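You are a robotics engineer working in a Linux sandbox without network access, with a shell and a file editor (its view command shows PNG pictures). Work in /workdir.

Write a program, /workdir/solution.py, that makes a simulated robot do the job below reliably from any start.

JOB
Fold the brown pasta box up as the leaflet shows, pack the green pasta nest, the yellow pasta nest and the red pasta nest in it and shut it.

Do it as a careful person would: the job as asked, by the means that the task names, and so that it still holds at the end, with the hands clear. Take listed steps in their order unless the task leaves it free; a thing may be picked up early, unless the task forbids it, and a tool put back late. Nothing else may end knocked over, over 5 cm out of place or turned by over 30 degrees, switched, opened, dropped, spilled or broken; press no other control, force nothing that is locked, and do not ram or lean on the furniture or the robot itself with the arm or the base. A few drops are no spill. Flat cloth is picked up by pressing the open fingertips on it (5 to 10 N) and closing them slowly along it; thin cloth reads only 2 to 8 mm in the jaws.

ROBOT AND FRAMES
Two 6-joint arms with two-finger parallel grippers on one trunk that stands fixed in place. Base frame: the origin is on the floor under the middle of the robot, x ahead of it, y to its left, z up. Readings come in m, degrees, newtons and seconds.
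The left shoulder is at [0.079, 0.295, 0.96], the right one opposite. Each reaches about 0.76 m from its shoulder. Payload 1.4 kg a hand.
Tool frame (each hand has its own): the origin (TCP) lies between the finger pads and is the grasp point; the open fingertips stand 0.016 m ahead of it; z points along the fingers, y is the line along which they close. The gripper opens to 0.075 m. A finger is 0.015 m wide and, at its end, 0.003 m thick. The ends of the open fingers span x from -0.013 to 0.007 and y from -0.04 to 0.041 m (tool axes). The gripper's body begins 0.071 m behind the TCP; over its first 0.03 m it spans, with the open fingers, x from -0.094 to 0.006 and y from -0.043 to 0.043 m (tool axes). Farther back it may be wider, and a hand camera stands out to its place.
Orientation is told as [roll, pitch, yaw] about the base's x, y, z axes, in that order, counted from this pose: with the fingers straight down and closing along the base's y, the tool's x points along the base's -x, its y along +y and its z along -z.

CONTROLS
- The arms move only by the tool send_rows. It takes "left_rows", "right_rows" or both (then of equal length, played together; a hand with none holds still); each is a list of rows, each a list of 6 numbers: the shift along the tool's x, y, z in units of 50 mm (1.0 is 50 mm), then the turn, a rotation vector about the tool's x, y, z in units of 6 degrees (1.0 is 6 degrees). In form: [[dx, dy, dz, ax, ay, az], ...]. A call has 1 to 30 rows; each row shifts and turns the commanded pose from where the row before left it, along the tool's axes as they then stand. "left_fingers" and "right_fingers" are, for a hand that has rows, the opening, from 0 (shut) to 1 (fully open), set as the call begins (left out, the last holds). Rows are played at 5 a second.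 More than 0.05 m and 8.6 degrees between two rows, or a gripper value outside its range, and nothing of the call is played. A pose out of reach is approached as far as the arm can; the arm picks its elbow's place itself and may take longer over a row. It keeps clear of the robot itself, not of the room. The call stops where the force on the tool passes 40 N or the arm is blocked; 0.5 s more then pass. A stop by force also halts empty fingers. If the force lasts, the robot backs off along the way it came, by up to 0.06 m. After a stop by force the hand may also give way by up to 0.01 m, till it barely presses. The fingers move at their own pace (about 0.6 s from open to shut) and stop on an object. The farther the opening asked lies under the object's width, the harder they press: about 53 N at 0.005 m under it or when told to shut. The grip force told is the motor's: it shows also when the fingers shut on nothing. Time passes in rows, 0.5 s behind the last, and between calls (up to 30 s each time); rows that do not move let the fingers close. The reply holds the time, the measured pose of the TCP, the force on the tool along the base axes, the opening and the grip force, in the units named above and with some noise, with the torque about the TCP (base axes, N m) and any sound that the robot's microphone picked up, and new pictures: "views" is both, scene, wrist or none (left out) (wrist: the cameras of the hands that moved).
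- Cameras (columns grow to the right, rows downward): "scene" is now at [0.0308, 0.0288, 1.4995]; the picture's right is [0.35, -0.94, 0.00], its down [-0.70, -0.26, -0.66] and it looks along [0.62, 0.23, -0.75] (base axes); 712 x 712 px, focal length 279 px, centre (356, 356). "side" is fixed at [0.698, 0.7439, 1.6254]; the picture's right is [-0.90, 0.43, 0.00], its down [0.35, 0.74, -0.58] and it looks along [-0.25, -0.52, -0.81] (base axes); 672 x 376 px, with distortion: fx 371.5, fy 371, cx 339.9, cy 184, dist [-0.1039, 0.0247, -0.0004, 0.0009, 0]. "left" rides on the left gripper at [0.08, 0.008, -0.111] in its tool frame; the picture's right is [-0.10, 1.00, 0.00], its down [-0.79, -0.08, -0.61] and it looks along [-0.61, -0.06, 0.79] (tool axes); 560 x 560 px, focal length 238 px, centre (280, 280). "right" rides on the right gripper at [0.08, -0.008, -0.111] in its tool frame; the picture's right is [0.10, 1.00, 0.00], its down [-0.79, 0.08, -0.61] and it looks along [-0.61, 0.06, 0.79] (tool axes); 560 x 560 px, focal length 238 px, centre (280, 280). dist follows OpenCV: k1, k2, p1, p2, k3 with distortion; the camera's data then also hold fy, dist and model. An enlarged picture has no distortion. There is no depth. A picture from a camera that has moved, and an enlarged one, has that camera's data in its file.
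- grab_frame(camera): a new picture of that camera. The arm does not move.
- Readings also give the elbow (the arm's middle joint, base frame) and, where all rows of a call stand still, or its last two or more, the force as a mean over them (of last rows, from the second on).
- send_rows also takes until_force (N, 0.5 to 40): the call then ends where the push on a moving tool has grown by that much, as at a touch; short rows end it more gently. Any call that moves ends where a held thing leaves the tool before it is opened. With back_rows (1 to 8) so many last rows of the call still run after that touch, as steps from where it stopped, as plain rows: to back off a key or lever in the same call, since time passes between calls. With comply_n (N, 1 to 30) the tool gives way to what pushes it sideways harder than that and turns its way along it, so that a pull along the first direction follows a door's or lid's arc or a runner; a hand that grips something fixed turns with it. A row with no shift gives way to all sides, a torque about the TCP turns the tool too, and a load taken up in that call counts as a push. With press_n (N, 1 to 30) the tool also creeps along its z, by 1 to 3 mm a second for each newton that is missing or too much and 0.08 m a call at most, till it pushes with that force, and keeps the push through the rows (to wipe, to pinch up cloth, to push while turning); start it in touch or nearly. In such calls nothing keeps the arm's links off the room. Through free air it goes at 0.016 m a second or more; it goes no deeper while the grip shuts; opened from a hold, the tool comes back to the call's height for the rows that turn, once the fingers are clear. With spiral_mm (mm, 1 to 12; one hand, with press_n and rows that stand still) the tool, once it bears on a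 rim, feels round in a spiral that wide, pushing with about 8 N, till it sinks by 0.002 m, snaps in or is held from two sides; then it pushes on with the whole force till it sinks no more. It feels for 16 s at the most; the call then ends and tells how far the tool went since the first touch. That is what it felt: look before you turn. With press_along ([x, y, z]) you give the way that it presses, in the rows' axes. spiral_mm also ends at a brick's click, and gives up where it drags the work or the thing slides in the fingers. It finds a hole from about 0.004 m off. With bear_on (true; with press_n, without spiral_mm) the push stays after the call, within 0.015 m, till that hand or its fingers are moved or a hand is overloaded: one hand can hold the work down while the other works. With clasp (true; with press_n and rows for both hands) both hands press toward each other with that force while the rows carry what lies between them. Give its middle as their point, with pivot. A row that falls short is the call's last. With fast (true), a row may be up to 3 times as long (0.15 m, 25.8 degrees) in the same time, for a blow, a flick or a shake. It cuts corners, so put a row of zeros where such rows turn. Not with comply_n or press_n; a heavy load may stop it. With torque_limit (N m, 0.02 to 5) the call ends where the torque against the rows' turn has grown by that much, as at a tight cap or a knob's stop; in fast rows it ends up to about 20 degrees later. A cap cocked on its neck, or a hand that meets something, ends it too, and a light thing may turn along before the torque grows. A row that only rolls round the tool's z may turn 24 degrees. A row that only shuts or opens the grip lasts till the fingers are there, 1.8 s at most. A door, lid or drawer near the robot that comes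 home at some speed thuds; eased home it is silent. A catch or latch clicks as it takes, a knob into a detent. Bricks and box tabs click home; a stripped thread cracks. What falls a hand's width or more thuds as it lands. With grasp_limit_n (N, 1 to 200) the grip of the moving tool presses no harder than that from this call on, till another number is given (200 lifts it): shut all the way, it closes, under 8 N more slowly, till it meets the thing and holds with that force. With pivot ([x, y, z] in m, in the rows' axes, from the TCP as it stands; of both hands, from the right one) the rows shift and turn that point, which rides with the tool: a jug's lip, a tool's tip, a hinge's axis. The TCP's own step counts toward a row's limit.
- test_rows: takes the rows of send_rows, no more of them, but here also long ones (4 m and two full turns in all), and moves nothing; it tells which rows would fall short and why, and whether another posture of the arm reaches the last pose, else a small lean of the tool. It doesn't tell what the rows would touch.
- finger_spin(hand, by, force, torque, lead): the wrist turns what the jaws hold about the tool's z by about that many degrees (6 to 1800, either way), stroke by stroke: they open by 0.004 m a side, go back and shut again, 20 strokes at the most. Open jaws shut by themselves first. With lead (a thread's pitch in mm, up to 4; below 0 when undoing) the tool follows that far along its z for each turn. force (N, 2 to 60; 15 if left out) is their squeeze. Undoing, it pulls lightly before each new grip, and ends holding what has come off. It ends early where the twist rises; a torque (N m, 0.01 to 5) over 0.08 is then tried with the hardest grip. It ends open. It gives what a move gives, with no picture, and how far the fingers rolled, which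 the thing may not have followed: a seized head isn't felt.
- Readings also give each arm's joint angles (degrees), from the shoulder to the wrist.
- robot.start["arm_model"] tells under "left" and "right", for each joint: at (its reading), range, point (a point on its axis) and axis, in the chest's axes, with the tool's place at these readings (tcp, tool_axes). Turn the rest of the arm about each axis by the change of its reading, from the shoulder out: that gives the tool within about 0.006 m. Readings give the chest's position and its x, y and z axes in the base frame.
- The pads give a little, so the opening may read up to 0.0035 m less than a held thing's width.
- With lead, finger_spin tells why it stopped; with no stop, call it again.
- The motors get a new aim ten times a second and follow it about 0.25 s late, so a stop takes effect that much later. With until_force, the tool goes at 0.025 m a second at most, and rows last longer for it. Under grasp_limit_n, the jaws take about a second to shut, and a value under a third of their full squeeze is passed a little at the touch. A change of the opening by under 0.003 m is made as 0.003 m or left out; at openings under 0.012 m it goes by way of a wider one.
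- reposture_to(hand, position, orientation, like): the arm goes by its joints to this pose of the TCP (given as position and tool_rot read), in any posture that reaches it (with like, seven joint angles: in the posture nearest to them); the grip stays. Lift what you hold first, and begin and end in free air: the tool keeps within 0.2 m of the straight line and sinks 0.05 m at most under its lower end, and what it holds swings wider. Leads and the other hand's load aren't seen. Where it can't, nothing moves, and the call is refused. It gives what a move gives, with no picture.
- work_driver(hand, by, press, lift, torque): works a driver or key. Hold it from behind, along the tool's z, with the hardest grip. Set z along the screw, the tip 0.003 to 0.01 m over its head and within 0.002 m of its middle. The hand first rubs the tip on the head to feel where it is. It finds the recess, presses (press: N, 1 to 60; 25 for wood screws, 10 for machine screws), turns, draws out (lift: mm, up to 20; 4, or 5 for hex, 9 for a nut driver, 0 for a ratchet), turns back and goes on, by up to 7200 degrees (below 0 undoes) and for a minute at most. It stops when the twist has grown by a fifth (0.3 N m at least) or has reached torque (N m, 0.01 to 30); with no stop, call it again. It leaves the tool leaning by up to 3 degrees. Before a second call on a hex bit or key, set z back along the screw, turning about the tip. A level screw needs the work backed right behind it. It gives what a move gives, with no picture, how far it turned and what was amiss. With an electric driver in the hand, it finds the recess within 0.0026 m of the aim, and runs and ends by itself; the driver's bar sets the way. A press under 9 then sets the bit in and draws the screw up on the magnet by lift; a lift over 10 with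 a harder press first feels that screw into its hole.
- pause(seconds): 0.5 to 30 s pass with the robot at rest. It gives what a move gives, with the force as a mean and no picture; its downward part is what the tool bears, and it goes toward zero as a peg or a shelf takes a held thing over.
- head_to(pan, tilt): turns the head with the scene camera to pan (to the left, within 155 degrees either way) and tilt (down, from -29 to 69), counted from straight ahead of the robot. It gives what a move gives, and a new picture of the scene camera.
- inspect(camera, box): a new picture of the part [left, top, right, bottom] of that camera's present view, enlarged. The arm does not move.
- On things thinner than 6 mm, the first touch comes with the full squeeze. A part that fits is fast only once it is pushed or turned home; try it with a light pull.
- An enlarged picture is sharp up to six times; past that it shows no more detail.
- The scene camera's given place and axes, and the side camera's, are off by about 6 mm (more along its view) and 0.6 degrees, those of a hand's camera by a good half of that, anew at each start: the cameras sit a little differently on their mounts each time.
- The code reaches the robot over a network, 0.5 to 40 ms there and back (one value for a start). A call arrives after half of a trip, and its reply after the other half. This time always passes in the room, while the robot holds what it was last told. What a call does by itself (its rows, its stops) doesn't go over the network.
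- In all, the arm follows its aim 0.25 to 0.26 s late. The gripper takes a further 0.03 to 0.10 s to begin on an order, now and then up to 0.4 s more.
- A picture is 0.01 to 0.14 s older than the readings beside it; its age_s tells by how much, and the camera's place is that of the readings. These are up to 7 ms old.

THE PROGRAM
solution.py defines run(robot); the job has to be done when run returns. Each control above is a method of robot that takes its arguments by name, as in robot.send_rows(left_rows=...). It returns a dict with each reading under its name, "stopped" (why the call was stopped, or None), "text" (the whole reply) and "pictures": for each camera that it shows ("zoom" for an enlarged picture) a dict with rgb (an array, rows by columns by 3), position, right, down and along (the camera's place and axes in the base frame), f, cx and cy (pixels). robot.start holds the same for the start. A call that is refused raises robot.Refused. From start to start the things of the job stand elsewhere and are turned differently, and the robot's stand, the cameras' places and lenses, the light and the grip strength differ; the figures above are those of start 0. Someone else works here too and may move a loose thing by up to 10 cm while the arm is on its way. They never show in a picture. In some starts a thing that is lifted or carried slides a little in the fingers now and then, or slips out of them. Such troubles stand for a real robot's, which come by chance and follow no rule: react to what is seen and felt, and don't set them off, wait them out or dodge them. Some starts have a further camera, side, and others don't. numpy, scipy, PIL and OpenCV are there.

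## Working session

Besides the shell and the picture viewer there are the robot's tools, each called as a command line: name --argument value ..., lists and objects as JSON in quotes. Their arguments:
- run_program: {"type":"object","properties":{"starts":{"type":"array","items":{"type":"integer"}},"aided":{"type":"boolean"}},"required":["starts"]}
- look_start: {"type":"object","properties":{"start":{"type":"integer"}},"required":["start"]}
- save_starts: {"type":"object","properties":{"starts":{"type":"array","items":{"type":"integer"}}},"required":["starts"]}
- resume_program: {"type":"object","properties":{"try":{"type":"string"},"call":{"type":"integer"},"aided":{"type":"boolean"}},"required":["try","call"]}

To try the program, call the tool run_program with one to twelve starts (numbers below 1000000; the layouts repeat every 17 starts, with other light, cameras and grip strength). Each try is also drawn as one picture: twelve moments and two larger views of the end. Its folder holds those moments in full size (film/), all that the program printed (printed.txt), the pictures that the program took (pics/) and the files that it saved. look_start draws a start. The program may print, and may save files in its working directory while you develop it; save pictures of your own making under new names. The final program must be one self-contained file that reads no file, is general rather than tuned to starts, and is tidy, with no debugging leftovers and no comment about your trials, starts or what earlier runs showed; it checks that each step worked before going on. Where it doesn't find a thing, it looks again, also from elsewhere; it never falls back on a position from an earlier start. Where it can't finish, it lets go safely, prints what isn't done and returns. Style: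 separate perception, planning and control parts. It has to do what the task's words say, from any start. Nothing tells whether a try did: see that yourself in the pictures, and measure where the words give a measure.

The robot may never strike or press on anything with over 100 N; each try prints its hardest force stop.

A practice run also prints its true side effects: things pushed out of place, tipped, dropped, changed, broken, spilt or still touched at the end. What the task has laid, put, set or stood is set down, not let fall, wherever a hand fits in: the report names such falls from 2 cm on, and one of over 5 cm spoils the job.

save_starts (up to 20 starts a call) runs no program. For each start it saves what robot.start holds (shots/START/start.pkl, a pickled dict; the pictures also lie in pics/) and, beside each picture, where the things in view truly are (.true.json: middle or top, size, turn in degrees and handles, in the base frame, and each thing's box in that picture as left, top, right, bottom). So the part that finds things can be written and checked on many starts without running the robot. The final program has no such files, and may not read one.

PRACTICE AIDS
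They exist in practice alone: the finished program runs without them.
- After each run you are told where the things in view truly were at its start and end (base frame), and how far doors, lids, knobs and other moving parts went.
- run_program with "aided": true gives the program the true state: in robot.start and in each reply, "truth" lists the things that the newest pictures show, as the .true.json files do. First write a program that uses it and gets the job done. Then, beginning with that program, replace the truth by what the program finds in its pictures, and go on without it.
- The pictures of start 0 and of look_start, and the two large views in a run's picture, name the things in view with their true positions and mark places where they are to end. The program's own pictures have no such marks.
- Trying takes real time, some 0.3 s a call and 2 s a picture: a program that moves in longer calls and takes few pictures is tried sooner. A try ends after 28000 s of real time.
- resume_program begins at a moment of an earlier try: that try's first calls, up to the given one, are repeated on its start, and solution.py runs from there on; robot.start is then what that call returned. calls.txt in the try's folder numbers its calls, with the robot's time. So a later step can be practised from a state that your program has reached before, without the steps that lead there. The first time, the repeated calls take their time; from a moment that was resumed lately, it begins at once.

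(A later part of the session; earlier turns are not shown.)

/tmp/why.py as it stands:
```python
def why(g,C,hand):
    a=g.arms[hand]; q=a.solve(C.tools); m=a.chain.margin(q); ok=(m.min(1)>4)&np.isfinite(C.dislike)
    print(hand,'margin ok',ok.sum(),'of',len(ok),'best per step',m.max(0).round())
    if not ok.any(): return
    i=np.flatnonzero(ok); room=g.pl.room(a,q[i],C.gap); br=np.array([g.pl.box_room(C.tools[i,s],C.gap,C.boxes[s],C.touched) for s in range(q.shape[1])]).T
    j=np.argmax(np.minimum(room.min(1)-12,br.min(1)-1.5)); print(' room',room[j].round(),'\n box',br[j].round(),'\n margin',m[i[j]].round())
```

```bash
cd /workdir && cat src/d_y_eyes.py dev/harness.py mk.sh && sed -n 1,266p src/d_vision.py
```

```text
# ======================================================================================
# Perception: where to look
# ======================================================================================

HEAD_POSES = [(3, 56), (40, 56), (-35, 56), (3, 35)]


class Eyes:
    """Takes the pictures, with the cameras' true poses as far as they are known."""

    def __init__(self, rig):
        self.rig, self.error, self.picture = rig, np.zeros(6), None

    def _from_head(self, picture):
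        return View(picture, camera_pose(picture) @ twist(self.error), np.vstack([self.rig.outline(hand) for hand in HANDS]))

    def turn(self, pan, tilt):
        self.rig.reply = self.rig.robot.head_to(pan=pan, tilt=tilt)
        self.picture = self.rig.reply['pictures']['scene']

    def whole(self):
        """What the head saw when it was last turned."""
        return self._from_head(self.picture)

    def zoom(self, points, margin):
        """A new picture from the head, enlarged to the points and a margin round them."""
        pixels = self.whole().project(np.vstack([points + margin * way for way in (X, Y, -X, -Y)]))
        size = np.array(self.picture['rgb'].shape[1::-1])
        half = np.clip(np.ptp(pixels, axis=0).max() / 2, size.min() / 12, size.min() / 2)
        middle = np.clip((pixels.min(0) + pixels.max(0)) / 2, half, size - half)
        part = np.r_[middle - half, middle + half].round().astype(int).tolist()
        return self._from_head(self.rig.robot.inspect(camera='scene', box=part)['pictures']['zoom'])

    def from_hand(self, hand):
        rig = self.rig
        picture = rig.robot.grab_frame(camera=hand)['pictures'][hand]
        fingers = carry(rig.tool(hand), hand_balls(rig.gap(hand))[:-6])
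        return View(picture, rig.arms[hand].eye(rig.read(hand), rig.aims[hand]), fingers)

    def sight_blank(self, box):
        """A close look at the flat blank, which lies about where the box does."""
        sighting = Sighting(self.zoom(box.rim(), 45))
        guesses = [box] + search_place(sighting.view, box, 24, 6, 3, 2)
        return sighting, sighting.fit(guesses, (20, 20, 12, 1.2, 1.2, 5), [(9, 6, 4, 2.5, 1.5, 1.2), (4, 2.5, 1.5, 1.2)])

    def find_blank(self):
        """Looks for the flat blank on a table in front of the robot, and leaves the head turned toward it."""
        for height, (pan, tilt) in itertools.product((750, 700, 800), HEAD_POSES):
            self.turn(pan, tilt)
            view = self.whole()
            guesses = search_place(view, Box(pose(rotate(turn(Z, pan), (420, 50, height)))), 280, 180, 14)
            box = max((refine(view, guess, (20, 20, 6, 0.6, 0.6, 5))[0] for guess in guesses), key=lambda fit: likeness(view, fit))
            sighting, box = self.sight_blank(box)
            if sighting.quality > 0.2:
                return sighting, box.at(level(box.frame))
        raise Trouble('the blank is not to be seen')

    def find_box(self, box, worked):
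        """The box, looked for where it is expected and then ever farther round, and how well the picture agrees."""
        for shift, swivel in ((24, 8), (130, 35), (260, 180)):
            found = follow(view := self.zoom(box.rim(), shift), box, worked, shift, swivel)
            if shift > 24:
                found = follow(view := self.zoom(found.rim(), 24), found, worked)
            if (quality := agreement(view, found)[0]) > 0.2:
                return found.at(level(found.frame, box.frame[2, 3])), quality
        raise Trouble('the box is not to be seen')

    def find_nests(self, table, box, hints):
        """The feet of the nests by colour, looked for round the hints and then all over the table."""
        tiles = [np.array([ahead, aside, table.height]) for ahead in (350, 650) for aside in (-50, 250, -350)]
        found = {}
        for centre, reach in hints + [(tile, 200) for tile in tiles]:
            view = self.zoom(centre[None], reach)
            found = nests_in(view, table, box, centre, reach) | found
            if len(found) == len(NEST_HUES):
                break
        return found


# ---------------------------------------------------------------- development harness
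import pickle,time,traceback,os
np.set_printoptions(precision=1, suppress=True, linewidth=170)
_log=open('log.txt','w')
def log(*a): print(*a,file=_log,flush=True)
SHORT={'left side':'L','right side':'R','left front ear':'lf','right front ear':'rf','left back ear':'lb','right back ear':'rb','front wall':'F','wall top':'T','inner wall':'I','back wall':'B','lid':'D','flap':'P','left wing':'lw','right wing':'rw'}
TRUE={'lid flap':'flap','left lid wing':'left wing','right lid wing':'right wing'}
def yaw(f): return np.degrees(np.arctan2(f[1,0],f[0,0]))
def fmt(v,k=0): return ','.join(f'{x:.{k}f}' for x in v)
def show(a): return ' '.join(f'{k}={a[n]:.0f}' for n,k in SHORT.items() if abs(a.get(n,0))>0.5)
class Dev:
    truth=False; calls=0; angles={}; frame=None; tilt=0; nests={}; map=np.eye(4); looks=[]; job=None; step=0; t=0; spots={}; said=''; trace=[]; tag=None
class Proxy:
    def __init__(s,robot): s.r=robot; s.start=robot.start; s.Refused=robot.Refused; s.note(robot.start)
    def note(s,r):
        Dev.t=r.get('t',Dev.t)
        for t in r.get('truth',[]):
            n=t['name'][16:]; n=TRUE.get(n,n)
            if t['name']=='brown pasta box': Dev.frame=pose([t['centre'][0]*1000,t['centre'][1]*1000,750],turn(Z,t['yaw'])); Dev.tilt=t['tilt']
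            elif t['name'].startswith('brown pasta box') and n in PANELS: Dev.angles[n]=t['now']
            elif t['name'].endswith('pasta nest'): Dev.nests[t['name'].split()[0]]=np.r_[np.array(t['centre'])*1000-12*Z,t['tilt']]
    def __getattr__(s,name):
        def call(**k):
            Dev.calls+=1; r=getattr(s.r,name)(**k); s.note(r)
            for l in r['text'].split('\n'):
                if 'heard' in l or 'out of reach' in l: log('   !!',l[:120])
            if r.get('stopped'): log('   STOP',Dev.calls,str(r['stopped'])[:90])
            return r
        return call
def true_box(box): return box if Dev.frame is None else Box(Dev.map@Dev.frame,dict(Dev.angles),box.nests)
def wrap(cls,name):
    def deco(f):
        old=getattr(cls,name); setattr(cls,name,lambda s,*a,**k:f(s,lambda:old(s,*a,**k),*a,**k))
    return deco
@wrap(Rig,'play')
def _(s,old,paths,pace=STEADY,gaps=None,**k):
    ok=old()
    if pace<FAST and s.box is not None:
        b=true_box(s.box); out=[]
        for h in paths:
            spot=Dev.spots.get(h,TIP*Z); out.append(f"{h[0]} {fmt(place(inverse(b.frame)@s.tool(h),spot))} F{fmt(b.frame[:3,:3].T@s.push(h,spot))} R{np.linalg.norm(s.reply[h+'_contact_force']):.0f}"+(f" g{s.gap(h):.0f}" if s.gap(h)>1.5 else ''))
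        Dev.trace.append(dict(call=Dev.calls,tag=Dev.tag,frame=b.frame,angles=dict(Dev.angles),**{h:(s.read(h),s.aims[h],s.reply[h+'_contact_force'],s.reply[h+'_torque'],Dev.spots.get(h)) for h in paths}))
        now=show(Dev.angles).split()+([f'@{fmt(b.frame[:2,3])},{yaw(b.frame):.0f}']+[f'tilt{Dev.tilt}']*(Dev.tilt>0) if Dev.frame is not None else [])
        log('     .',Dev.calls,' | '.join(out),'||',' '.join(x for x in now if x not in Dev.said)); Dev.said=now
    return ok
for _n in ('_lift','_push','_roll','_lay','_click','_lug','_carry','_slide'):
    @wrap(Hands,_n)
    def _(s,old,k,*a,**kw):
        Dev.spots[k.hand]=k.spot; log('    ',k.manner); return old()
@wrap(Hands,'perform')
def _(s,old,plan,check):
    for k in plan[::-1]: Dev.spots[k.hand]=k.spot
    d=lambda k:f"{k.manner}:{k.hand[0]}{k.cost:.1f} z({fmt((s.box.frame[:3,:3].T@k.tools[0,:3,2])*100)})x({fmt((s.box.frame[:3,:3].T@k.tools[0,:3,0])*10)})"
    log('  PLAN',' '.join(map(d,plan)),*([fmt(plan[0].boxes[-1].frame[:2,3]),round(yaw(plan[0].boxes[-1].frame))] if plan[0].manner in('lug','slide') else []))
    try: return old()
    except Mishap as e: log('  MISHAP',e); raise
@wrap(Hands,'withdraw')
def _(s,old): log('  withdraw'); old()
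def record(kind,view,*a): Dev.looks.append((kind,Dev.calls,view.frame,view.f,view.centre,np.packbits(view.open),*a))
@wrap(Eyes,'zoom')
def _(s,old,*a): Dev.view=old(); return Dev.view
@wrap(Eyes,'from_hand')
def _(s,old,*a): Dev.view=old(); return Dev.view
@wrap(Eyes,'find_box')
def _(s,old,box,worked):
    t=time.process_time()
    try: found,q=old()
    except Trouble:
        if not Dev.truth: raise
        found,q=box,0.3; log('  LOST')
    tb=true_box(found); pack=lambda b:(b.frame,b.angles,b.nests); record('box',Dev.view,pack(box),worked,pack(tb),pack(found))
    e=inverse(tb.frame)@found.frame; bad={n:found.angles[n]-tb.angles[n] for n in SHORT if abs(found.angles[n]-tb.angles[n])>2.5}
    log(f'  LOOK #{Dev.calls} t={Dev.t:.0f} q={q:.2f} @{fmt(found.frame[:2,3])},{yaw(found.frame):.0f} err {fmt(e[:2,3],1)},{yaw(e):.1f} [{show(bad)}] cpu {time.process_time()-t:.0f}:',show(tb.angles))
    if Dev.truth: found=tb if np.linalg.norm(e[:2,3])>4 or abs(yaw(e))>2 else tb.at(found.frame)
    return found,q
@wrap(Job,'check_box')
def _(s,old):
    try: old()
    finally: log(f'    check {agreement(Dev.view,s.box)[0]:.2f}/{s.quality:.2f}')
@wrap(Job,'check_nest')
def _(s,old,colour,hand):
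    try: d=old(); log('    nest off',d); return d
    finally: record('nest',Dev.view,colour,s.loose[colour],{c:place(Dev.map,p[:3]) for c,p in Dev.nests.items()})
@wrap(Job,'look_for_nests')
def _(s,old):
    if Dev.step==0 and Dev.frame is not None: Dev.map=s.box.frame@inverse(Dev.frame)
    old(); all_=s.loose|{c:place(s.box.frame,(*p,CARD)) for c,p in s.box.nests.items()}
    log(f'  NESTS #{Dev.calls}',*[f"{c} {fmt(s.box.nests.get(c,p))}"+(f" err {fmt(p-place(Dev.map,Dev.nests[c][:3]))}"+(f" tilt{Dev.nests[c][3]}" if Dev.nests[c][3] else '') if c in Dev.nests else '')+';' for c,p in all_.items()])
    checkpoint(s)
@wrap(Job,'look')
def _(s,old,*a): old(); checkpoint(s)
def plain(b): return dict(vars(b))
def checkpoint(j):
    h=j.hands; os.makedirs('ck',exist_ok=True)
    pickle.dump(dict(step=Dev.step,map=Dev.map,arms={n:(a.offsets,a.shift,a.mount) for n,a in h.arms.items()},start=Dev.start,aims=h.aims,clicks=h.clicks,box=(h.box.frame,h.box.angles,h.box.nests),
        eyes=(j.eyes.error,{k:(v if k!='rgb' else np.broadcast_to(np.zeros(3,'u1'),v.shape)[:,:,:0]) for k,v in j.eyes.picture.items()}),table=(j.table.height,plain(j.table.top),[plain(b) for b in j.table.tall],[plain(b) for b in j.table.low]),
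        job={k:v for k,v in vars(j).items() if k not in('hands','eyes','table')}),open(f'ck/{Dev.calls}.pkl','wb'))
    pickle.dump(Dev.looks,open('looks.pkl','wb'))
def make(cls,d): o=cls.__new__(cls); vars(o).update(d); return o
def restore(p,path):
    c=pickle.load(open(path,'rb')); now=p.start; p.start=Dev.start=c['start']; j=Job(p); h=j.hands; h.reply=now
    for n,a in h.arms.items(): a.offsets,a.shift,a.mount=c['arms'][n]
    h.aims,h.clicks,h.box=c['aims'],c['clicks'],Box(*c['box']); j.eyes.error,j.eyes.picture=c['eyes']; vars(j).update(c['job'])
    t=c['table']; j.table=make(Table,dict(height=t[0],top=make(Block,t[1]),tall=[make(Block,b) for b in t[2]],low=[make(Block,b) for b in t[3]])); h.planner=Planner(h.arms,j.table); j.mind_nests()
    Dev.map,Dev.step,Dev.calls=c['map'],c['step'],int(os.path.basename(path)[:-4])
    if 'left_position' not in now: h.reply=p.pause(seconds=0.5)
    return j
def develop(robot,truth=True,resume=None,first=None,last=99,extra=None):
    Dev.truth=truth; p=Proxy(robot)
    if resume: j=restore(p,resume)
    else:
        Dev.start={k:v for k,v in robot.start.items() if k not in('pictures','truth')}|{'pictures':{h:{k:v for k,v in robot.start['pictures'][h].items() if k!='rgb'} for h in HANDS}}; j=Job(p)
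    Dev.job=j
    try:
        for i,(name,step) in enumerate(j.steps()):
            if (Dev.step if first is None else first)<=i<=last:
                Dev.step=i; log(f'== {i} {name} t={Dev.t:.0f}'); step()
        if extra: extra(j)
        log('DONE',f't={Dev.t:.0f} cpu={time.process_time():.0f}')
    except (Trouble,Mishap) as e: log('TROUBLE',e); j.let_go()
    except Exception: log('CRASH',traceback.format_exc()[-900:])
    pickle.dump(Dev.trace,open('trace.pkl','wb'))
    pickle.dump(Dev.looks,open('looks.pkl','wb'))
#!/bin/bash
# usage: mk.sh 'arguments of develop'   |   mk.sh final
cd /workdir
if [ "$1" = final ]; then cat src/[a-y]_*.py > solution.py; else (cat src/[a-y]_*.py dev/harness.py ${2:+dev/$2}; echo "def run(robot): develop(robot,$1)") > solution.py; fi
python -m py_compile solution.py && wc -l solution.py


# ======================================================================================
# Perception: edges in a picture
# ======================================================================================

WAYS = 12
BRIGHTNESS, TINT, HUE = np.array([(0.4, 0.5, 0.1), (-0.7, 1.7, -1.0), (-1.6, 2.6, -1.0)], 'f4')


def edge_maps(rgb):
    """For each of some directions, how clearly an edge runs that way at each pixel (0 to 1)."""
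    logs = np.log(rgb.astype('f4') + 12)
    channels = np.dstack([logs @ BRIGHTNESS, logs @ TINT])
    v, u = np.mgrid[-8:9, -8:9]
    slopes = []
    for angle in np.arange(WAYS) * 180 / WAYS:
        along, across = u * cosd(angle) + v * sind(angle), v * cosd(angle) - u * sind(angle)
        slopes.append(cv2.filter2D(channels, -1, across * np.exp(-along ** 2 / 24 - across ** 2 / 2.4), borderType=cv2.BORDER_REPLICATE))
    slopes = np.square(slopes)
    grain = np.median(slopes[:, ::8, ::8][:, logs[::8, ::8, 0] > 4.6], (0, 1)) + 1e-4
    energy = slopes @ (1 / grain).astype('f4')
    return energy / (cv2.dilate(energy.max(0), np.ones((5, 5))) + 40)


class View:
    """A picture, the pose of its camera and what of it the robot hides."""

    def __init__(self, picture, frame, balls):
        self.rgb, self.frame = picture['rgb'], frame
        self.f, self.centre = picture['f'], np.array([picture['cx'], picture['cy']]) - 0.5
        self.open = np.zeros(self.rgb.shape[:2], 'u1')
        self.open[4:-4, 4:-4] = 1
        depths = (balls[:, :3] - frame[:3, 3]) @ frame[:3, 2]
        for ball, depth in zip(balls[depths > 2 * balls[:, 3]], depths[depths > 2 * balls[:, 3]]):
            radius = self.f * ball[3] * np.linalg.norm(ball[:3] - frame[:3, 3]) / depth ** 2
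            cv2.circle(self.open, self.project(ball[:3]).round().astype(int).tolist(), int(radius) + 5, 0, -1)

    @property
    @functools.lru_cache(1)
    def edges(self):
        return edge_maps(self.rgb)

    def project(self, points):
        local = (points - self.frame[:3, 3]) @ self.frame[:3, :3]
        return self.f * local[..., :2] / np.maximum(local[..., 2:], 1) + self.centre

    def rates(self, points):
        """How the points' pixels move as the points move: (n, 2, 3)."""
        local = (points - self.frame[:3, 3]) @ self.frame[:3, :3]
        depth = np.maximum(local[:, 2], 1)[:, None, None]
        return self.f / depth * (self.frame[:3, :2].T - local[:, :2, None] / depth * self.frame[:3, 2])

    def cells(self, pixels):
        """Row and column of each pixel, those outside the picture at its border."""
        return tuple(np.clip(pixels[..., i] + 0.5, 0, self.open.shape[1 - i] - 1).astype(int) for i in (1, 0))

    def shows(self, points):
        return (self.open[self.cells(self.project(points))] > 0) & ~PLATFORM.hides(self.frame[:3, 3], points)

    @functools.lru_cache(3)
    def evidence(self, slack):
        """For each direction and pixel, what speaks for (above 0) or against an edge within slack pixels."""
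        disc = cv2.getStructuringElement(cv2.MORPH_ELLIPSE, (2 * slack + 1,) * 2)
        spread = np.array([cv2.GaussianBlur(cv2.dilate(edges, disc), (0, 0), 0.3 + slack / 2) for edges in self.edges])
        return (spread - 0.7 * spread.mean(0) - 0.15) * self.open

    def support(self, starts, ends, slack):
        """The evidence for short pieces of edge, by their length in pixels."""
        starts, ends = self.project(starts), self.project(ends)
        runs = ends - starts
        lengths = np.minimum(np.hypot(runs[..., 0], runs[..., 1]), 12)
        return self.evidence(slack)[(way_of(runs), *self.cells((starts + ends) / 2))] * lengths


def way_of(runs):
    return np.round(np.arctan2(runs[..., 1], runs[..., 0]) * (WAYS / np.pi)).astype(int) % WAYS


# ======================================================================================
# Perception: the box
# ======================================================================================

NAMES = list(PANELS)


def family(name):
    """A panel and all that hangs on it."""
    return [name] + [member for child, panel in PANELS.items() if panel.parent == name for member in family(child)]


class Outline:
    """Short pieces of the blank's cut edges and creases."""

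    STEP = 6.0

    def __init__(self):
        flat, rows = Box(np.eye(4)).blocks(), []
        slots = [rectangle(x, x + 34, -72.5, -68)[::-1] for x in (-67, 33)]
        for index, (name, panel) in enumerate(PANELS.items()):
            children = [flat[child] for child in PANELS if PANELS[child].parent == name]
            for ring in [panel.outline] + slots * (name == 'base'):
                for a, b in zip(np.array(ring), np.roll(ring, -1, 0)):
                    count = max(1, round(np.linalg.norm(b - a) / self.STEP))
                    run = np.r_[b - a, 0] / count
                    for middle in np.r_[a, CARD / 2] + run * (np.arange(count)[:, None] + 0.5):
                        crease = panel.parent is not None and flat[panel.parent].distance(middle) < 0.1
                        if name == 'inner wall' and middle[1] < -177 and 33 < abs(middle[0]) < 67:
                            middle[1] -= 3
                        if all(child.distance(middle) > 0.1 for child in children):
                            for face in (-1,) if crease else (1,) if ring is not panel.outline else (-1, 1):
                                rows.append([index, crease, *middle + face * (CARD / 2 + 0.1) * Z + 0.1 * unit(np.cross(run, Z)), *run])
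        rows = np.array(rows)
        self.panels, self.creases, self.middles, self.runs = rows[:, 0].astype(int), rows[:, 1] > 0, rows[:, 2:5], rows[:, 5:]
        self.carried = np.array([[member in family(name) for name in NAMES] for member in NAMES])

    def placed(self, box):
        """The middles of all pieces, and half their runs."""
        frames = np.array([box.panel(name) for name in NAMES])[self.panels]
        return rotate(frames[:, :3, :3], self.middles) + frames[:, :3, 3], rotate(frames[:, :3, :3], self.runs) / 2

    def seen(self, view, box):
        """The pieces that are in sight: their panels, their middles and half their runs."""
        middles, halves = self.placed(box)
        sharp = np.array([box.angles[name] > 20 for name in NAMES])[self.panels]
        keep = np.flatnonzero((sharp | ~self.creases) & view.shows(middles))
        for block in box.blocks().values():
            keep = keep[~block.hides(view.frame[:3, 3], middles[keep])]
        return self.panels[keep], middles[keep], halves[keep]


OUTLINE = Outline()


def likeness(view, box, slack=1):
    """How well the picture bears the box out."""
    _, middles, halves = OUTLINE.seen(view, box)
    return view.support(middles - halves, middles + halves, slack).sum()


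def silhouette(view, box):
    mask = np.zeros(view.open.shape, 'u1')
    for name, panel in PANELS.items():
        corners = view.project(place(box.panel(name), np.insert(panel.outline, 2, CARD / 2, 1)))
        cv2.fillConvexPoly(mask, corners.round().astype('i4'), 1)
    return mask * view.open


def card_map(view, box):
    """From 1 where a pixel has the hue of the box to -1 where it is as far from that as the table's, in light or shade."""
    hues, mask = cv2.blur(np.log(view.rgb.astype('f4') + 12) @ HUE, (5, 5)), silhouette(view, box)
    around = (cv2.dilate(mask, np.ones((61, 61))) - mask) * view.open
    if not mask.any() or not around.any():
        return 0 * hues
    card, table = np.median(hues[mask > 0]), np.median(hues[around > 0])
    return np.clip(2 - 4 * np.abs(hues - card) / max(abs(table - card), 0.1), -1, 1)


def agreement(view, box, names=NAMES):
    """The mean evidence along the edges of the named panels, and how many pixels of them are in sight."""
    panels, middles, halves = OUTLINE.seen(view, box)
    mine = np.isin(panels, [NAMES.index(name) for name in names])
    starts, ends = (middles - halves)[mine], (middles + halves)[mine]
    length = np.minimum(np.linalg.norm(view.project(ends) - view.project(starts), axis=1), 12).sum()
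    return view.support(starts, ends, 1).sum() / (length + 20), length


def search_place(view, box, shift, swivel, step, count=3):
    """The likeliest places for the box within a shift and a swivel, tried step mm apart."""
    _, middles, halves = OUTLINE.seen(view, box)
    some = np.random.default_rng(0).permutation(len(middles))[:260]
    centre = middles.mean(0) * [1, 1, 0] if len(middles) else box.frame[:3, 3]
    slack = int(np.clip(0.7 * step * view.f / np.linalg.norm(centre + box.frame[2, 3] * Z - view.frame[:3, 3]), 1, 12))
    ahead, aside = grid(*[np.arange(-(shift // step), shift // step + 1) * step] * 2)
    shifts = np.c_[ahead, aside, 0 * ahead][np.hypot(ahead, aside) <= shift]
    found = []
    for angle in np.linspace(-swivel, swivel, 2 * int(np.ceil(3 * swivel / step)) + 1):
        turned = swing(centre, Z, angle)
        points, half = (place(turned, middles[some]) + shifts[:, None]).astype('f4'), halves[some] @ turned[:3, :3].T
        scores = view.support(points - half, points + half, slack).sum(1)
        found.append((scores.max(), angle, pose(shifts[scores.argmax()]) @ turned @ box.frame))
    chosen = []
    for _, angle, frame in sorted(found, key=lambda entry: -entry[0]):
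        if all(abs(angle - taken) > step for taken, _ in chosen):
            chosen.append((angle, frame))
    return [box.at(frame) for _, frame in chosen[:count]]


def refine(view, box, loose, widths=(4, 2.5, 1.5, 1.2), bends=None):
    """Draws the box's edges onto those of the picture.

    The box may move by about loose (mm and degrees, along and about its axes) and its creases by about bends.
    Gives the box and how sure its pose is, as an information matrix.
    """
    bends = bends or {}
    columns = [NAMES.index(name) for name in bends]
    spread = np.r_[loose[:3], np.radians([*loose[3:], *bends.values()])]
    moved, normal = np.zeros(len(spread)), np.zeros((len(spread),) * 2)
    stacked = view.edges.reshape(-1, view.edges.shape[2])
    for width in widths:
        panels, middles, halves = OUTLINE.seen(view, box)
        if len(middles) < 10:
            break
        rates = view.rates(middles)
        runs = 2 * rotate(rates, halves)
        across = unit(runs[:, ::-1] * [1, -1])
        offsets = np.arange(-3 * width - 2, 3 * width + 2.1, 0.5)
        probes = (view.project(middles)[:, None] + offsets[:, None] * across[:, None]).astype('f4')
        rows = np.clip(probes[..., 1], 0, len(view.rgb) - 1) + (way_of(runs) * len(view.rgb))[:, None].astype('f4')
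        profiles = cv2.remap(stacked, probes[..., 0], rows, cv2.INTER_LINEAR) ** 2 * view.open[view.cells(probes)]
        pulls = (across[:, None] @ rates)[:, 0]
        slopes = [pulls @ box.frame[:3, :3], np.cross(middles - box.frame[:3, 3], pulls) @ box.frame[:3, :3]]
        for column in columns:
            frame, panel = box.panel(NAMES[column]), PANELS[NAMES[column]]
            levers = np.cross(middles - place(frame, panel.crease), pulls) @ rotate(frame[:3, :3], panel.axis)
            slopes.append((levers * OUTLINE.carried[panels, column])[:, None])
        slopes, step = np.hstack(slopes), np.zeros(len(spread))
        for _ in range(6):
            weights = profiles * np.exp(-0.5 * ((offsets - (slopes @ step)[:, None]) / width) ** 2)
            mass = weights.sum(1) + 1e-9
            trust = mass / (mass + 0.25) * np.minimum(np.linalg.norm(runs, axis=1) / 12, 1) / width ** 2
            normal = (slopes.T * trust) @ slopes
            step = np.linalg.solve(normal + np.diag(spread ** -2), (slopes.T * trust) @ (weights @ offsets / mass) - moved / spread ** 2)
        moved += step
        angles = {name: box.angles[name] + change for name, change in zip(bends, np.degrees(step[6:]))}
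        box = box.at(box.frame @ twist(step[:6])).folded(angles)
    return box, normal[:6, :6]


def search_angles(view, box, names, count=4):
    """The likeliest shapes for the box as a crease is folded, or a crease and the next one."""
    flat, angles = box.folded(dict.fromkeys(names, 0)), np.arange(0, 121, 2.0)
    mine = np.flatnonzero(OUTLINE.carried[OUTLINE.panels, NAMES.index(names[0])])
    mine = np.random.default_rng(0).permutation(mine)[:200]
    middles, halves = (part[mine] for part in OUTLINE.placed(flat))
    ends = np.stack([middles - halves, middles + halves])
    for name in reversed(names):
        frame, panel = flat.panel(name), PANELS[name]
        moves = swing(place(frame, panel.crease), rotate(frame[:3, :3], panel.axis), angles)
        moved = place(moves, ends.reshape(-1, 3)).reshape(-1, *ends.shape)
        ends = np.where(OUTLINE.carried[OUTLINE.panels[mine], NAMES.index(name), None], moved, ends)
    scores = view.support(ends[..., 0, :, :], ends[..., 1, :, :], 2 * len(names)).sum(-1)
    peaks = np.argwhere(scores == maximum_filter(scores, 7))
    return [box.folded(dict(zip(names, angles[peak]))) for peak in sorted(peaks, key=lambda peak: -scores[tuple(peak)])[:count]]


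ON_TABLE = (8, 8, 0.5, 0.2, 0.2, 3)
PINNED = (0.3, 0.3, 0.3, 0.1, 0.1, 0.1)


def follow(view, box, worked, shift=24, swivel=8):
    """Finds a box that is about as expected, but for the worked creases, which are given in chains of one or two."""
    def fitted(guess, loose, bends=None):
        return refine(view, guess, loose, (3, 2, 1.3), bends)[0]

    def merit(fit):
        surprise = sum(abs(fit.angles[name] - box.angles[name]) for name in NAMES)
        return likeness(view, fit) + (card * silhouette(view, fit)).sum() / 30 - surprise

    height, guesses = box.frame[2, 3], [box] + search_place(view, box, shift, swivel, max(3, shift / 14), 2)
    box = max((fitted(guess, ON_TABLE) for guess in guesses), key=lambda fit: likeness(view, fit))
    card = card_map(view, box)
    for names in worked:
        box = max((fitted(guess, PINNED, dict.fromkeys(names, 4)) for guess in [box] + search_angles(view, box, names)), key=merit)
    box = fitted(box, ON_TABLE, {name: 2.5 for name in NAMES if box.angles[name] != 0})
    return box.at(level(box.frame, height))
```

```bash
cd /workdir && sed -n 120,185p dev/old/lab3.py | cut -c1-200
```

```text
    g.reply=g.robot.pause(seconds=3); g.say('wait',k2)
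    both(g,hold,k2,[7,6,5,4,3,2],14,-2*Z,0); g.say('rest',k2); g.track({name:88}); g.shift(k.hand,55*Z,FAST); g.shift(hold.hand,12*Z); g.look(); g.state()
def stage(g,hold,*ks):
    o=other(hold.hand)
    if apart(g.arms[o].outline(g.joints(o),g.gap(o)),hold.outline())<15: g.park(o)
    g.hold(hold)
Lab.stage=stage
def slide(g,to,hands=HANDS,press=8):
    by=V(*to,750)-g.box.frame[:3,3]; boxes=[g.box.at(pose(by*t)@g.box.frame) for t in np.linspace(0,1,5)]
    k=g.describe('slide',[g.pl.single(pressing(boxes,'base',[(x,y,np.hypot(x,y-30)/100) for x in (-30,0,30) for y in (-30,0,30)],-press*Z+0.55*(press+.5)*unit(by)),hands)])[0]
    o=other(k.hand)
    if apart(g.arms[o].outline(g.joints(o),g.gap(o)),k.outline())<15: g.park(o)
    g.reach(k,10*Z); g.go({k.hand:[k.aims(0)[0],k.arm.aim(k.joints[0],-press*Z,k.spot)]},8); g.say('on',k); g.go({k.hand:k.aims()},STEADY); g.say('slid',k)
    left=(k.points[-1]-place(g.tool(k.hand),k.spot))*[1,1,0]; log('left',left)
    if np.linalg.norm(left)>5: g.go({k.hand:k.aims(1,left)[-1]},STEADY); g.say('slid',k)
    g.go({k.hand:k.arm.aim(g.joints(k.hand),-press*Z/2,k.spot)}); g.shift(k.hand,14*Z)
    if DRY: g.box=boxes[-1]
    g.look(); g.state()
def front(box,FTI): return [box.folded({'front wall':f,'wall top':t,'inner wall':i}) for f,t,i in FTI]
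def jaws(g,h,gap,limit=200,rest=1): g.go({h:[g.aims[h]]},gaps={h:gap},rest=rest,grasp_limit_n=limit)
def roll(g,A,fz,cam=False):
    B=front(g.box,A+[(90,80,56)]); R=rolling(B,'inner wall',-131.1-39,-np.array(fz+[4])[:,None]*Z,62)
    H=pressing(front(g.box,[(50,0,0),(90,90,0)]),'base',[(x,y,abs(x)/150) for x in (-30,0,30) for y in (50,100,140)],-14*Z)
    hold,k=g.describe('roll',g.pl.pair(H,[R])); out=-g.box.frame[:3,1]; dz=-1
    g.stage(hold); g.reach(k,out*10+Z*5)
    for i in range(len(B)): both(g,hold,k,[i],6,Z*dz); g.say(f'roll {B[i].angles["front wall"]:.0f},{B[i].angles["wall top"]:.0f},{B[i].angles["inner wall"]:.0f}',k)
    return hold,k
class Spot:
    def __init__(s,hand,spot=(0,0,16)): s.hand,s.spot=hand,V(*spot)
def multi(box,names,rows): return [box.folded(dict(zip(names,r))) for r in rows]
LID=['back wall','lid','flap']; LIDFAM=LID+['left wing','right wing']
def polar_way(box,rows):
    """rows: r, phi, lean, force along the arc, force inward, B, D"""
    r,phi,lean,ft,fr,B,D=np.array(rows,float).T; out=np.c_[cosd(phi),sind(phi)]; up=np.c_[-sind(phi),cosd(phi)]
    return tracing(multi(box,LID[:2],zip(B,D)),out*r[:,None]+[76.5,0],lean,up*ft[:,None]-out*fr[:,None],-1,LIDFAM,(-30,0,30))
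def edge_way(box,rows,depth=9):
    """rows: B, D, P, lean"""
    boxes=multi(box,LID,[r[:3] for r in rows]); path=[]; F=[]
    for b,(B,D,P,lean) in zip(boxes,rows):
        f=inverse(box.frame)@b.panel('flap' if P<70 else 'lid'); e=place(f,(0,308.5 if P<70 else 268,0)); fing=V(0,-sind(lean),-cosd(lean))
        p=e+depth*(fing if fing@f[:3,2]<0 else -f[:3,1]); path.append(p[1:]); r=unit(p[1:]-[76.5,0]); F.append(0.6*V(-r[1],r[0]))
    return tracing(boxes,path,[r[3] for r in rows],F,-1,LIDFAM,(-30,0,30))
def back_ways(box):
    P=box.angles['flap']
    if P<35: W=edge_way(box,[(0,0,P,30),(5,3,P+2,33),(11,8,P+4,37),(19,15,P+6,40),(28,24,P+8,41),(38,32,P+8,41),(50,32,P+8,40),(62,30,P+8,38),(75,28,P+8,35),(88,26,P+8,32)])
    else: W=edge_way(box,[(b,d,P+5,l) for b,d,l in ((1,1,30),(12,4,36),(24,6,41),(36,8,41),(48,10,41),(59,12,40),(70,14,38),(80,17,35),(90,22,32))])
    H=pressing([box,box.folded({'back wall':88,'lid':27})],'base',[(x,y,abs(x)/150) for x in (-60,-30,0,30,60) for y in (-40,-25)],-16*Z)
    return H,[W]
def lid_hold(box,name,top,pts,force):
    flat=box.folded({'back wall':0,'lid':0}); return pressing([box,flat,flat.folded({name:top})],'lid',pts,-force*Z)
def wing_ways(box,name):
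    now=box; sx=np.sign(PANELS[name].crease[0]); pts=[(sx*126.3,y,abs(y-210)/100) for y in (190,210,232)]; fam=[name]; box=box.folded({'back wall':0,'lid':0})
    A=np.array([0,0,4,8,13,18,23,28.]); N=pushing(shapes(box,name,A),name,pts,[0]*8,[-6,1,2,3,4,5.3,6.5,7.6],[17]*8,NL,fam)
    A=np.array([9,9,18,28,40,52,64,76]); M=np.interp(A,[9,28,62,76],[0,.37,.37,.26])
    P=pushing(shapes(box,name,A),name,pts,[5.5]*8,M/0.038,np.interp(A,[10,50,76],[10,7,4])*(np.arange(len(A))>0),{0:0.4,8:0.1,16:0},fam)
    A=np.array([35,50,68,86,104,122,140,157.]); S=pushing(shapes(box,name,A),name,pts,[10]*8,np.interp(A,[50,90,140,160],[0,4,6,8]),[0]*8,{0:0.1,8:0,16:0},fam)
    H=lid_hold(now,name,150,[(-sx*x,y,abs(x-10)/150) for x in (-10,20,50) for y in (160,195,230)],24)
    return H,[N,P,S]
def flap_ways(box):
    now=box; name='flap'; pts=[(x,308.5,abs(x)/150) for x in (-35,0,35)]; fam=[name]; box=box.folded({'back wall':0,'lid':0})
    A=np.array([0,0,4,8,15,24,33,42.]); N=pushing(shapes(box,name,A),name,pts,[0]*8,[-6,1,1.3,1.7,2.6,3.7,4.7,5.3],[14,14,14,14,14,13,12,10],NL,fam)
    A=np.array([15,15,30,46,63,80,98,116.]); P=pushing(shapes(box,name,A),name,pts,[7]*8,[0,0,2,4,4.5,4,3,3],[0,4,4,3,2,0,0,0],{0:0.4,8:0.1,16:0},fam)
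    H=lid_hold(now,name,100,[(x,y,abs(x)/150+(205-y)/200) for x in (-35,0,35) for y in (160,180,205)],20)
    return H,[N,P]
def back(g,lay=True):
    hold,k2=g.describe('back',g.pl.pair(*back_ways(g.box))); out=g.box.frame[:3,1]; n=len(k2.tools)
```

```bash
cd /workdir && awk '/== 7/{f=1} f' runs/060_start9/log.txt | cut -c1-170 | head -135
```

```text
== 7 the front wall t=477
  PLAN hold:l0.3 z(-14,-47,-87)x(9,4,-3) lift:r0.1 z(21,-24,-95)x(-10,-1,-2)
    check 0.35/0.37
     . 193 l 0,53,4 F0,-1,-26 R21 || rb=97
     lift
     . 195 r -7,-188,-3 F1,1,-7 R13 || 
     . 196 r -5,-178,-3 F1,10,-6 R9 || @411,67,47
     . 197 r -5,-178,-3 F1,15,-8 R15 | l -1,56,3 F0,-12,-26 R23 || 
     . 198 r -2,-100,71 F-0,0,4 R2 | l -0,53,4 F0,-5,-23 R23 || 
     . 199 r -2,-130,78 F-0,1,2 R7 | l 1,53,4 F-0,-1,-23 R24 || 
     . 200 l 1,52,15 F-0,-1,-2 R3 || 
  LOOK #203 t=511 q=0.37 @410,68,46 err 0.0,0.7,-0.4 [L=3 T=4] cpu 1: L=70 R=70 lf=89 rf=88 lb=90 rb=97
  PLAN hold:l0.3 z(-14,-47,-87)x(-5,8,-3) lift:r0.2 z(21,-17,-96)x(-10,-0,-2)
    check 0.34/0.37
     . 206 l 2,52,4 F-1,-1,-23 R24 || 
     lift
     . 208 r -7,-187,-3 F1,1,-8 R12 || 
     . 209 r -4,-180,-3 F2,10,-5 R9 || @411,66,47
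     . 210 r -3,-178,-3 F2,14,-8 R15 | l 1,56,3 F-1,-11,-24 R20 || 
     . 211 r -2,-125,83 F0,8,-2 R12 | l 2,54,4 F-1,-5,-24 R20 || F=47 T=15 I=14
     . 212 r 0,-134,82 F1,1,-0 R8 | l 3,52,4 F-1,-0,-25 R23 || F=18
     . 213 l 2,51,17 F-1,-2,-6 R5 || 
  LOOK #215 t=542 q=0.36 @410,67,47 err 0.7,0.9,-0.3 [L=3 F=-4 T=8] cpu 1: L=70 R=70 lf=89 rf=88 lb=90 rb=97 F=18
  PLAN hold:l0.3 z(-14,-46,-87)x(9,4,-3) push:r0.3 z(41,37,-83)x(-9,2,-4)
    check 0.34/0.36
     . 218 l 2,53,4 F-0,-1,-23 R24 || 
     push
     . 220 r -2,-174,14 F0,-0,2 R9 | l 2,53,4 F-0,-0,-23 R23 || 
     . 221 r 0,-56,77 F-1,3,1 R9 | l 2,53,4 F-0,-2,-25 R22 || L=69 lf=115 rf=116 F=98 T=11 I=8 @412,66,47
     . 222 r 0,-164,45 F0,1,-0 R10 | l 3,53,4 F-0,-0,-23 R20 || R=69 lf=89 rf=88 F=47 T=1 I=1
     . 223 l 2,52,16 F-0,-2,-3 R2 || 
  LOOK #226 t=574 q=0.34 @411,67,46 err -0.3,1.0,-0.3 [L=4 T=8] cpu 1: L=69 R=69 lf=89 rf=88 lb=90 rb=97 F=47 T=1 I=1
  PLAN lug:l0.0 z(0,0,-100)x(-0,10,0) 411,67 46
     lug
    check 0.25/0.34
     . 229 l -90,0,43 F-0,0,-4 R3 g44 || 
     . 230 l -93,2,43 F-1,0,-4 R5 g2 || L=89 rb=96 F=46 @416,69,47
     . 231 l -93,1,43 F-1,0,-4 R5 g2 || 
     . 232 l -93,1,43 F-0,0,-4 R2 g44 || L=78
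     . 233 l -91,0,83 F-0,-0,-1 R4 g44 || 
  LOOK #235 t=592 q=0.35 @414,70,47 err -0.3,1.3,0.1 [] cpu 1: L=78 R=69 lf=89 rf=88 lb=90 rb=96 F=46 T=1 I=1
  PLAN lug:l0.0 z(-0,0,-100)x(0,10,0) 414,70 47
     lug
    check 0.32/0.35
     . 238 l 91,2,46 F1,1,-5 R3 g44 || 
     . 239 l 93,2,45 F1,0,-4 R3 g3 || L=77 R=89 @413,66,48
     . 240 l 93,2,45 F1,0,-4 R3 g3 || 
     . 241 l 94,2,43 F1,0,-2 R4 g44 || R=78
     . 242 l 95,5,81 F-0,-0,3 R3 g44 || 
  LOOK #244 t=610 q=0.34 @412,67,47 err 0.2,0.4,-0.6 [] cpu 1: L=77 R=78 lf=89 rf=88 lb=90 rb=96 F=46 T=1 I=1
  PLAN hold:l0.0 z(-3,-8,-100)x(-9,-5,1) roll:r0.2 z(31,-0,-95)x(-10,0,-3)
    check 0.33/0.34
     . 247 l 3,103,4 F-2,-1,-19 R14 || 
     roll
     . 249 r -0,-40,58 F3,3,-15 R22 g62 | l 3,103,4 F-2,-1,-19 R15 || R=77 lf=121 rf=125 F=96 T=54 I=18
     . 250 r -0,-40,58 F-1,2,-1 R6 g62 | l 3,103,4 F-2,-1,-18 R16 || L=78 lf=122 rf=124 T=55 I=17
     . 251 r 0,-40,58 F3,3,-15 R20 g62 | l 3,103,4 F-2,-1,-19 R15 || I=18
     . 252 r -0,-40,57 F-1,2,-0 R4 g62 | l 3,103,4 F-2,-1,-19 R15 || lf=123 F=95 T=56 I=16
     . 253 r 1,-40,57 F3,3,-15 R20 g62 | l 3,103,4 F-2,-1,-19 R15 || R=78 lf=124 rf=125 F=96 T=57 I=17
     . 254 r -3,-39,49 F5,3,-22 R32 g62 | l 3,103,4 F-2,-0,-18 R14 || L=79 R=79 lf=125 rf=126 I=19
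     . 255 r -0,-40,55 F-2,1,1 R3 g62 | l 3,103,4 F-2,-1,-19 R15 || rf=125 F=95 T=59 I=18
     . 256 r 0,-40,56 F3,3,-14 R18 g62 | l 3,103,4 F-2,-1,-19 R14 || L=80 R=80 rf=126
     . 257 r 0,-40,57 F-1,2,-0 R5 g62 | l 3,103,4 F-2,-1,-19 R16 || L=79 R=79 lf=123 rf=124 I=15
     . 258 r 0,-40,56 F3,3,-14 R20 g62 | l 3,103,4 F-2,-1,-19 R15 || lf=124 rf=126 I=18
     . 259 r -3,-40,49 F5,3,-23 R29 g62 | l 3,103,4 F-2,-0,-18 R15 || L=80 R=80 lf=125 rf=127 I=20
     . 260 r 0,-41,57 F-0,2,-0 R8 g62 | l 3,103,4 F-2,-1,-19 R15 || L=79 lf=121 rf=123 F=94 I=15
     . 261 r -0,-39,56 F2,3,-13 R21 g62 | l 3,103,4 F-2,-1,-19 R14 || L=80 R=79 lf=122 rf=125 F=95 T=58 I=19
     . 262 r -0,-41,57 F-1,2,-0 R4 g62 | l 3,103,4 F-2,-1,-19 R16 || L=79 rf=121 T=59 I=15
     . 263 r -0,-40,57 F2,3,-14 R19 g62 | l 3,103,4 F-2,-1,-19 R15 || T=58 I=18
     . 264 r -3,-40,49 F5,3,-22 R30 g62 | l 3,103,4 F-2,-0,-18 R15 || L=80 R=80 rf=122 T=57 I=21
     . 265 r 1,-89,90 F-0,1,1 R4 g62 | l 3,103,4 F-2,-1,-19 R15 || L=78 R=78 lf=89 rf=88 F=62 T=35 I=9
  MISHAP the inner wall sticks
  withdraw
     . 266 l 3,105,60 F-0,-0,-2 R5 || 
     . 267 r -7,-90,140 F-0,-0,3 R3 g62 || F=54 T=33
  LOOK #269 t=654 q=0.34 @412,67,47 err 0.4,0.7,-0.5 [T=10 I=-7] cpu 1: L=78 R=78 lf=89 rf=88 lb=90 rb=96 F=54 T=33 I=9
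  PLAN lug:r0.0 z(0,0,-100)x(-0,-10,0) 412,67 47
     lug
    check 0.38/0.34
     . 272 r -90,1,39 F0,0,0 R2 g44 || 
     . 273 r -90,1,38 F-0,1,1 R3 g2 || L=90 F=53 @415,66,47
     . 274 r -90,1,38 F-0,1,1 R3 g2 || 
     . 275 r -92,1,37 F-0,1,2 R3 g44 || L=78
     . 276 r -92,1,73 F-0,1,4 R2 g44 || 
  LOOK #278 t=676 q=0.35 @414,67,47 err -0.4,1.1,0.0 [] cpu 1: L=78 R=78 lf=89 rf=88 lb=90 rb=96 F=53 T=33 I=9
  PLAN lug:l0.0 z(-0,-0,-100)x(0,10,0) 414,67 47
     lug
    check 0.32/0.35
     . 281 l 94,1,45 F1,0,-5 R2 g44 || 
     . 282 l 92,2,43 F1,0,-3 R2 g3 || L=77 R=89 @415,65,47
     . 283 l 92,2,43 F1,0,-3 R2 g3 || 
     . 284 l 94,2,43 F0,0,-3 R6 g44 || R=78
     . 285 l 95,2,83 F0,-1,0 R5 g44 || 
  LOOK #287 t=694 q=0.34 @414,66,47 err -0.1,0.9,0.3 [] cpu 1: L=77 R=78 lf=89 rf=88 lb=90 rb=96 F=53 T=33 I=9
  PLAN hold:l0.0 z(-3,-8,-100)x(-9,-5,1) roll:r0.2 z(31,0,-95)x(-10,0,-3)
    check 0.32/0.34
     . 290 l -0,103,4 F-2,-0,-18 R11 || 
     roll
     . 292 r 1,-33,51 F1,1,-9 R13 g62 | l -1,103,4 F-1,0,-17 R11 || L=83 R=83 lf=106 rf=103 F=92 T=48 I=43
     . 293 r 1,-33,56 F-1,0,1 R3 g62 | l -1,103,4 F-1,0,-17 R11 || L=82 lf=103 rf=97 F=91 T=53 I=30
     . 294 r 1,-34,49 F0,1,-7 R9 g62 | l -1,103,4 F-1,0,-17 R11 || L=84 T=51 I=44
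     . 295 r 1,-34,55 F-1,-0,1 R2 g62 | l -1,103,4 F-1,0,-17 R11 || L=83 lf=100 T=53 I=32
     . 296 r 1,-33,48 F0,1,-6 R8 g62 | l -1,103,4 F-1,0,-17 R10 || L=84 rf=96 T=51 I=47
     . 297 r 0,-36,30 F-0,0,-5 R5 g62 | l -1,103,4 F-1,0,-17 R12 || L=86 R=86 lf=94 rf=94 T=59 I=65
   STOP 298 stopped in row 3 (right hand): the held thing left the tool; the commanded pose is now the
     . 298 r -1,-33,28 F0,0,0 R1 g28 || L=87 R=87 lf=92 rf=92 F=89 T=64 I=77
     . 299 r -2,-32,1 F-1,1,-4 R10 g28 || L=88 R=88 lf=89 rf=89 F=88 T=69 I=88
     . 300 r -2,-40,1 F-1,3,-4 R11 g9 || lf=90 rf=90 F=90 I=111 @414,66,47
     . 301 r -1,-41,0 F-0,3,-3 R9 g30 || F=89 T=64 I=104
     . 302 r -2,-32,65 F-1,-1,4 R3 g30 || L=86 R=86 lf=88 rf=88 F=81 T=44 I=74 B=6 D=2 @419,61,47 tilt8
     . 303 l -2,103,11 F2,1,7 R3 || L=78 R=78 F=54 T=38 I=61 @414,65,47
  LOOK #305 t=731 q=0.34 @413,65,47 err -0.2,0.3,-0.0 [F=5 T=-33 I=27] cpu 1: L=78 R=78 lf=88 rf=88 lb=90 rb=96 F=54 T=38 I=61
  PLAN lug:r0.0 z(0,0,-100)x(-0,-10,0) 413,65 47
     lug
    check 0.39/0.34
     . 308 r -93,-0,40 F0,0,-1 R3 g44 || 
     . 309 r -91,2,39 F0,0,-1 R5 g3 || L=90 @415,64,47
     . 310 r -91,2,39 F0,0,-1 R5 g3 || 
     . 311 r -90,2,40 F-0,0,-1 R1 g44 || L=78
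     . 312 r -92,1,75 F-1,1,6 R2 g44 || 
  LOOK #314 t=753 q=0.34 @413,64,46 err -0.8,0.9,-0.3 [] cpu 0: L=78 R=78 lf=88 rf=88 lb=90 rb=96 F=54 T=38 I=61
  PLAN lug:l0.0 z(-0,-16,-99)x(-0,10,-2) 413,64 46
     lug
    check 0.33/0.34
     . 317 l 92,2,40 F-1,-1,-1 R1 g44 || 
     . 318 l 92,4,38 F0,-1,1 R6 g3 || L=77 R=90 I=60 @416,63,47
     . 319 l 92,4,38 F0,-1,1 R5 g3 || 
     . 320 l 91,4,37 F-0,-0,2 R2 g44 || R=78
     . 321 l 91,12,72 F-1,-0,5 R2 g44 || 
  LOOK #323 t=771 q=0.34 @414,64,47 err -0.6,1.2,-0.1 [] cpu 1: L=77 R=78 lf=88 rf=88 lb=90 rb=96 F=54 T=38 I=60
  PLAN hold:l0.0 z(-2,-8,-100)x(-9,-5,1) roll:r0.2 z(31,0,-95)x(-10,0,-3)
    check 0.33/0.34
     . 326 l 0,103,3 F-1,0,-17 R22 || 
     roll
     . 328 r -2,-30,45 F0,-0,-4 R9 g62 | l 0,103,3 F-1,0,-16 R22 || L=88 R=88 lf=123 rf=120 F=89 T=40 I=63
```

```bash
cd /workdir && awk '/== 7/{f=1} f' runs/060_start0/log.txt | cut -c1-150 | grep -A14 -m1 'roll:' ; echo; grep -n -B14 -A3 'MISHAP' runs/060_start3/log.txt | cut -c1-150 | head -70
```

```text
  PLAN hold:l0.0 z(6,-6,-100)x(-10,-0,-1) roll:r0.4 z(45,0,-89)x(-9,0,-5)
    check 0.30/0.33
     . 205 l -2,101,3 F0,1,-14 R18 || 
     roll
     . 207 r -7,-35,41 F2,1,-5 R3 g61 | l -2,101,3 F1,1,-14 R18 || F=44
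     . 208 r -6,-36,54 F0,-0,-1 R8 g61 | l -2,101,3 F1,1,-14 R17 || 
     . 209 r -7,-35,43 F1,1,-5 R1 g61 | l -2,101,3 F1,1,-14 R17 || 
     . 210 r -5,-35,55 F1,0,-1 R11 g61 | l -2,101,3 F1,1,-14 R18 || 
     . 211 r -7,-35,42 F1,1,-4 R1 g61 | l -2,101,3 F1,1,-14 R18 || 
     . 212 r -11,-39,25 F2,1,-4 R4 g61 | l -2,101,3 F1,1,-14 R17 || F=40
     . 213 r -10,-39,23 F2,0,-3 R8 g28 || 
     . 214 r -13,-36,2 F0,2,-7 R11 g28 || F=12
     . 215 r -13,-35,1 F-0,2,-6 R7 || F=28
     . 216 r -13,-28,2 F0,-0,-6 R6 g30 || F=27
     . 217 r -12,-29,71 F-1,-0,1 R6 g30 || F=28

17-     . 54 r -62,-14,34 F-0,-1,1 R9 | l 19,43,-2 F-14,4,-16 R25 || @477,170,2
18-     . 55 r -147,-17,24 F-1,-1,3 R7 | l 19,43,1 F-0,2,-19 R21 || 
19-     nudge
20-     . 57 r -153,-20,3 F-0,1,-13 R19 || 
21-     . 58 r -141,-22,2 F8,0,-5 R14 || 
22-     . 59 r -143,-25,2 F18,0,-8 R13 | l 19,42,-1 F-13,4,-16 R26 || 
23-     . 60 r -63,-15,33 F-0,-2,2 R5 | l 19,42,0 F-14,4,-17 R27 || 
24-     . 61 r -147,-17,23 F-1,-2,4 R11 | l 18,44,1 F-0,3,-19 R21 || @477,169,2
25-     nudge
26-     . 63 r -154,-19,3 F-1,0,-12 R18 || 
27-     . 64 r -141,-21,2 F8,-0,-4 R8 || 
28-     . 65 r -143,-25,1 F18,0,-7 R24 | l 19,43,-0 F-13,4,-17 R28 || 
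29-     . 66 r -62,-15,33 F-1,-2,2 R2 | l 19,43,-0 F-14,4,-17 R26 || @476,169,2
30-     . 67 r -146,-17,23 F-1,-2,4 R12 | l 18,43,1 F0,3,-19 R22 || 
31:  MISHAP the fingers slip off the edge
32-  withdraw
33-     . 68 l 23,48,50 F0,2,5 R3 || 
34-     . 69 r -144,-32,69 F-0,-1,4 R3 || 
--
49-     . 85 r -62,-14,31 F-1,-2,1 R1 | l 18,41,-2 F-14,5,-14 R26 || 
50-     . 86 r -148,-18,22 F-0,-2,4 R8 | l 18,42,1 F-0,3,-18 R21 || @477,166,4
51-     nudge
52-     . 88 r -154,-18,3 F-1,-0,-12 R18 || 
53-     . 89 r -142,-19,2 F8,-0,-4 R14 || 
54-     . 90 r -143,-23,3 F17,-0,-8 R21 | l 19,42,-1 F-13,5,-15 R28 || 
55-     . 91 r -63,-14,31 F-0,-2,1 R8 | l 19,42,-1 F-14,5,-15 R27 || 
56-     . 92 r -147,-17,23 F-0,-1,3 R12 | l 19,41,1 F-0,3,-18 R22 || 
57-     nudge
58-     . 94 r -154,-17,3 F-1,-0,-11 R19 || 
59-     . 95 r -142,-20,2 F8,-0,-4 R15 || 
60-     . 96 r -143,-22,4 F17,0,-8 R12 | l 19,41,-1 F-13,5,-16 R27 || 
61-     . 97 r -62,-13,29 F-1,-2,3 R6 | l 18,42,-2 F-14,5,-14 R25 || @476,166,4
62-     . 98 r -146,-13,25 F0,-1,2 R1 | l 19,41,1 F-0,4,-18 R21 || 
63:  MISHAP the fingers slip off the edge
64-  withdraw
65-     . 99 l 24,44,51 F-0,4,6 R3 || 
66-     . 100 r -141,-26,70 F0,-1,4 R6 || 
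--
81-     . 116 r -65,-4,32 F0,-1,1 R1 | l 19,42,-2 F-14,4,-15 R27 || L=1
82-     . 117 r -144,-2,24 F-1,-1,3 R1 | l 18,41,0 F-0,3,-18 R23 || 
83-     nudge
84-     . 119 r -151,-5,3 F-1,1,-13 R19 || 
85-     . 120 r -142,-7,2 F8,0,-5 R15 || 
86-     . 121 r -144,-6,3 F18,-0,-8 R12 | l 19,42,-2 F-13,4,-16 R27 || @476,164,4
87-     . 122 r -63,-1,34 F0,-1,0 R8 | l 19,42,-3 F-14,5,-14 R26 || @475,164,5
88-     . 123 r -143,1,24 F-1,-1,2 R11 | l 20,41,1 F0,3,-18 R23 || 
89-     nudge
90-     . 125 r -151,-2,4 F-1,1,-13 R17 || 
91-     . 126 r -141,-5,3 F8,1,-5 R8 || 
92-     . 127 r -144,-5,2 F18,-0,-7 R13 | l 19,41,-3 F-13,5,-14 R25 || 
93-     . 128 r -65,-1,34 F1,-1,-0 R3 | l 19,42,-3 F-14,5,-14 R27 || L=2 @475,163,5
94-     . 129 r -144,1,25 F-1,-1,2 R12 | l 18,41,1 F0,4,-17 R23 || 
95:  MISHAP the fingers slip off the edge
96-  withdraw
97-     . 130 l 24,46,49 F-0,3,7 R2 || @474,163,5
98-     . 131 r -140,-14,73 F-0,-1,4 R2 || 
```

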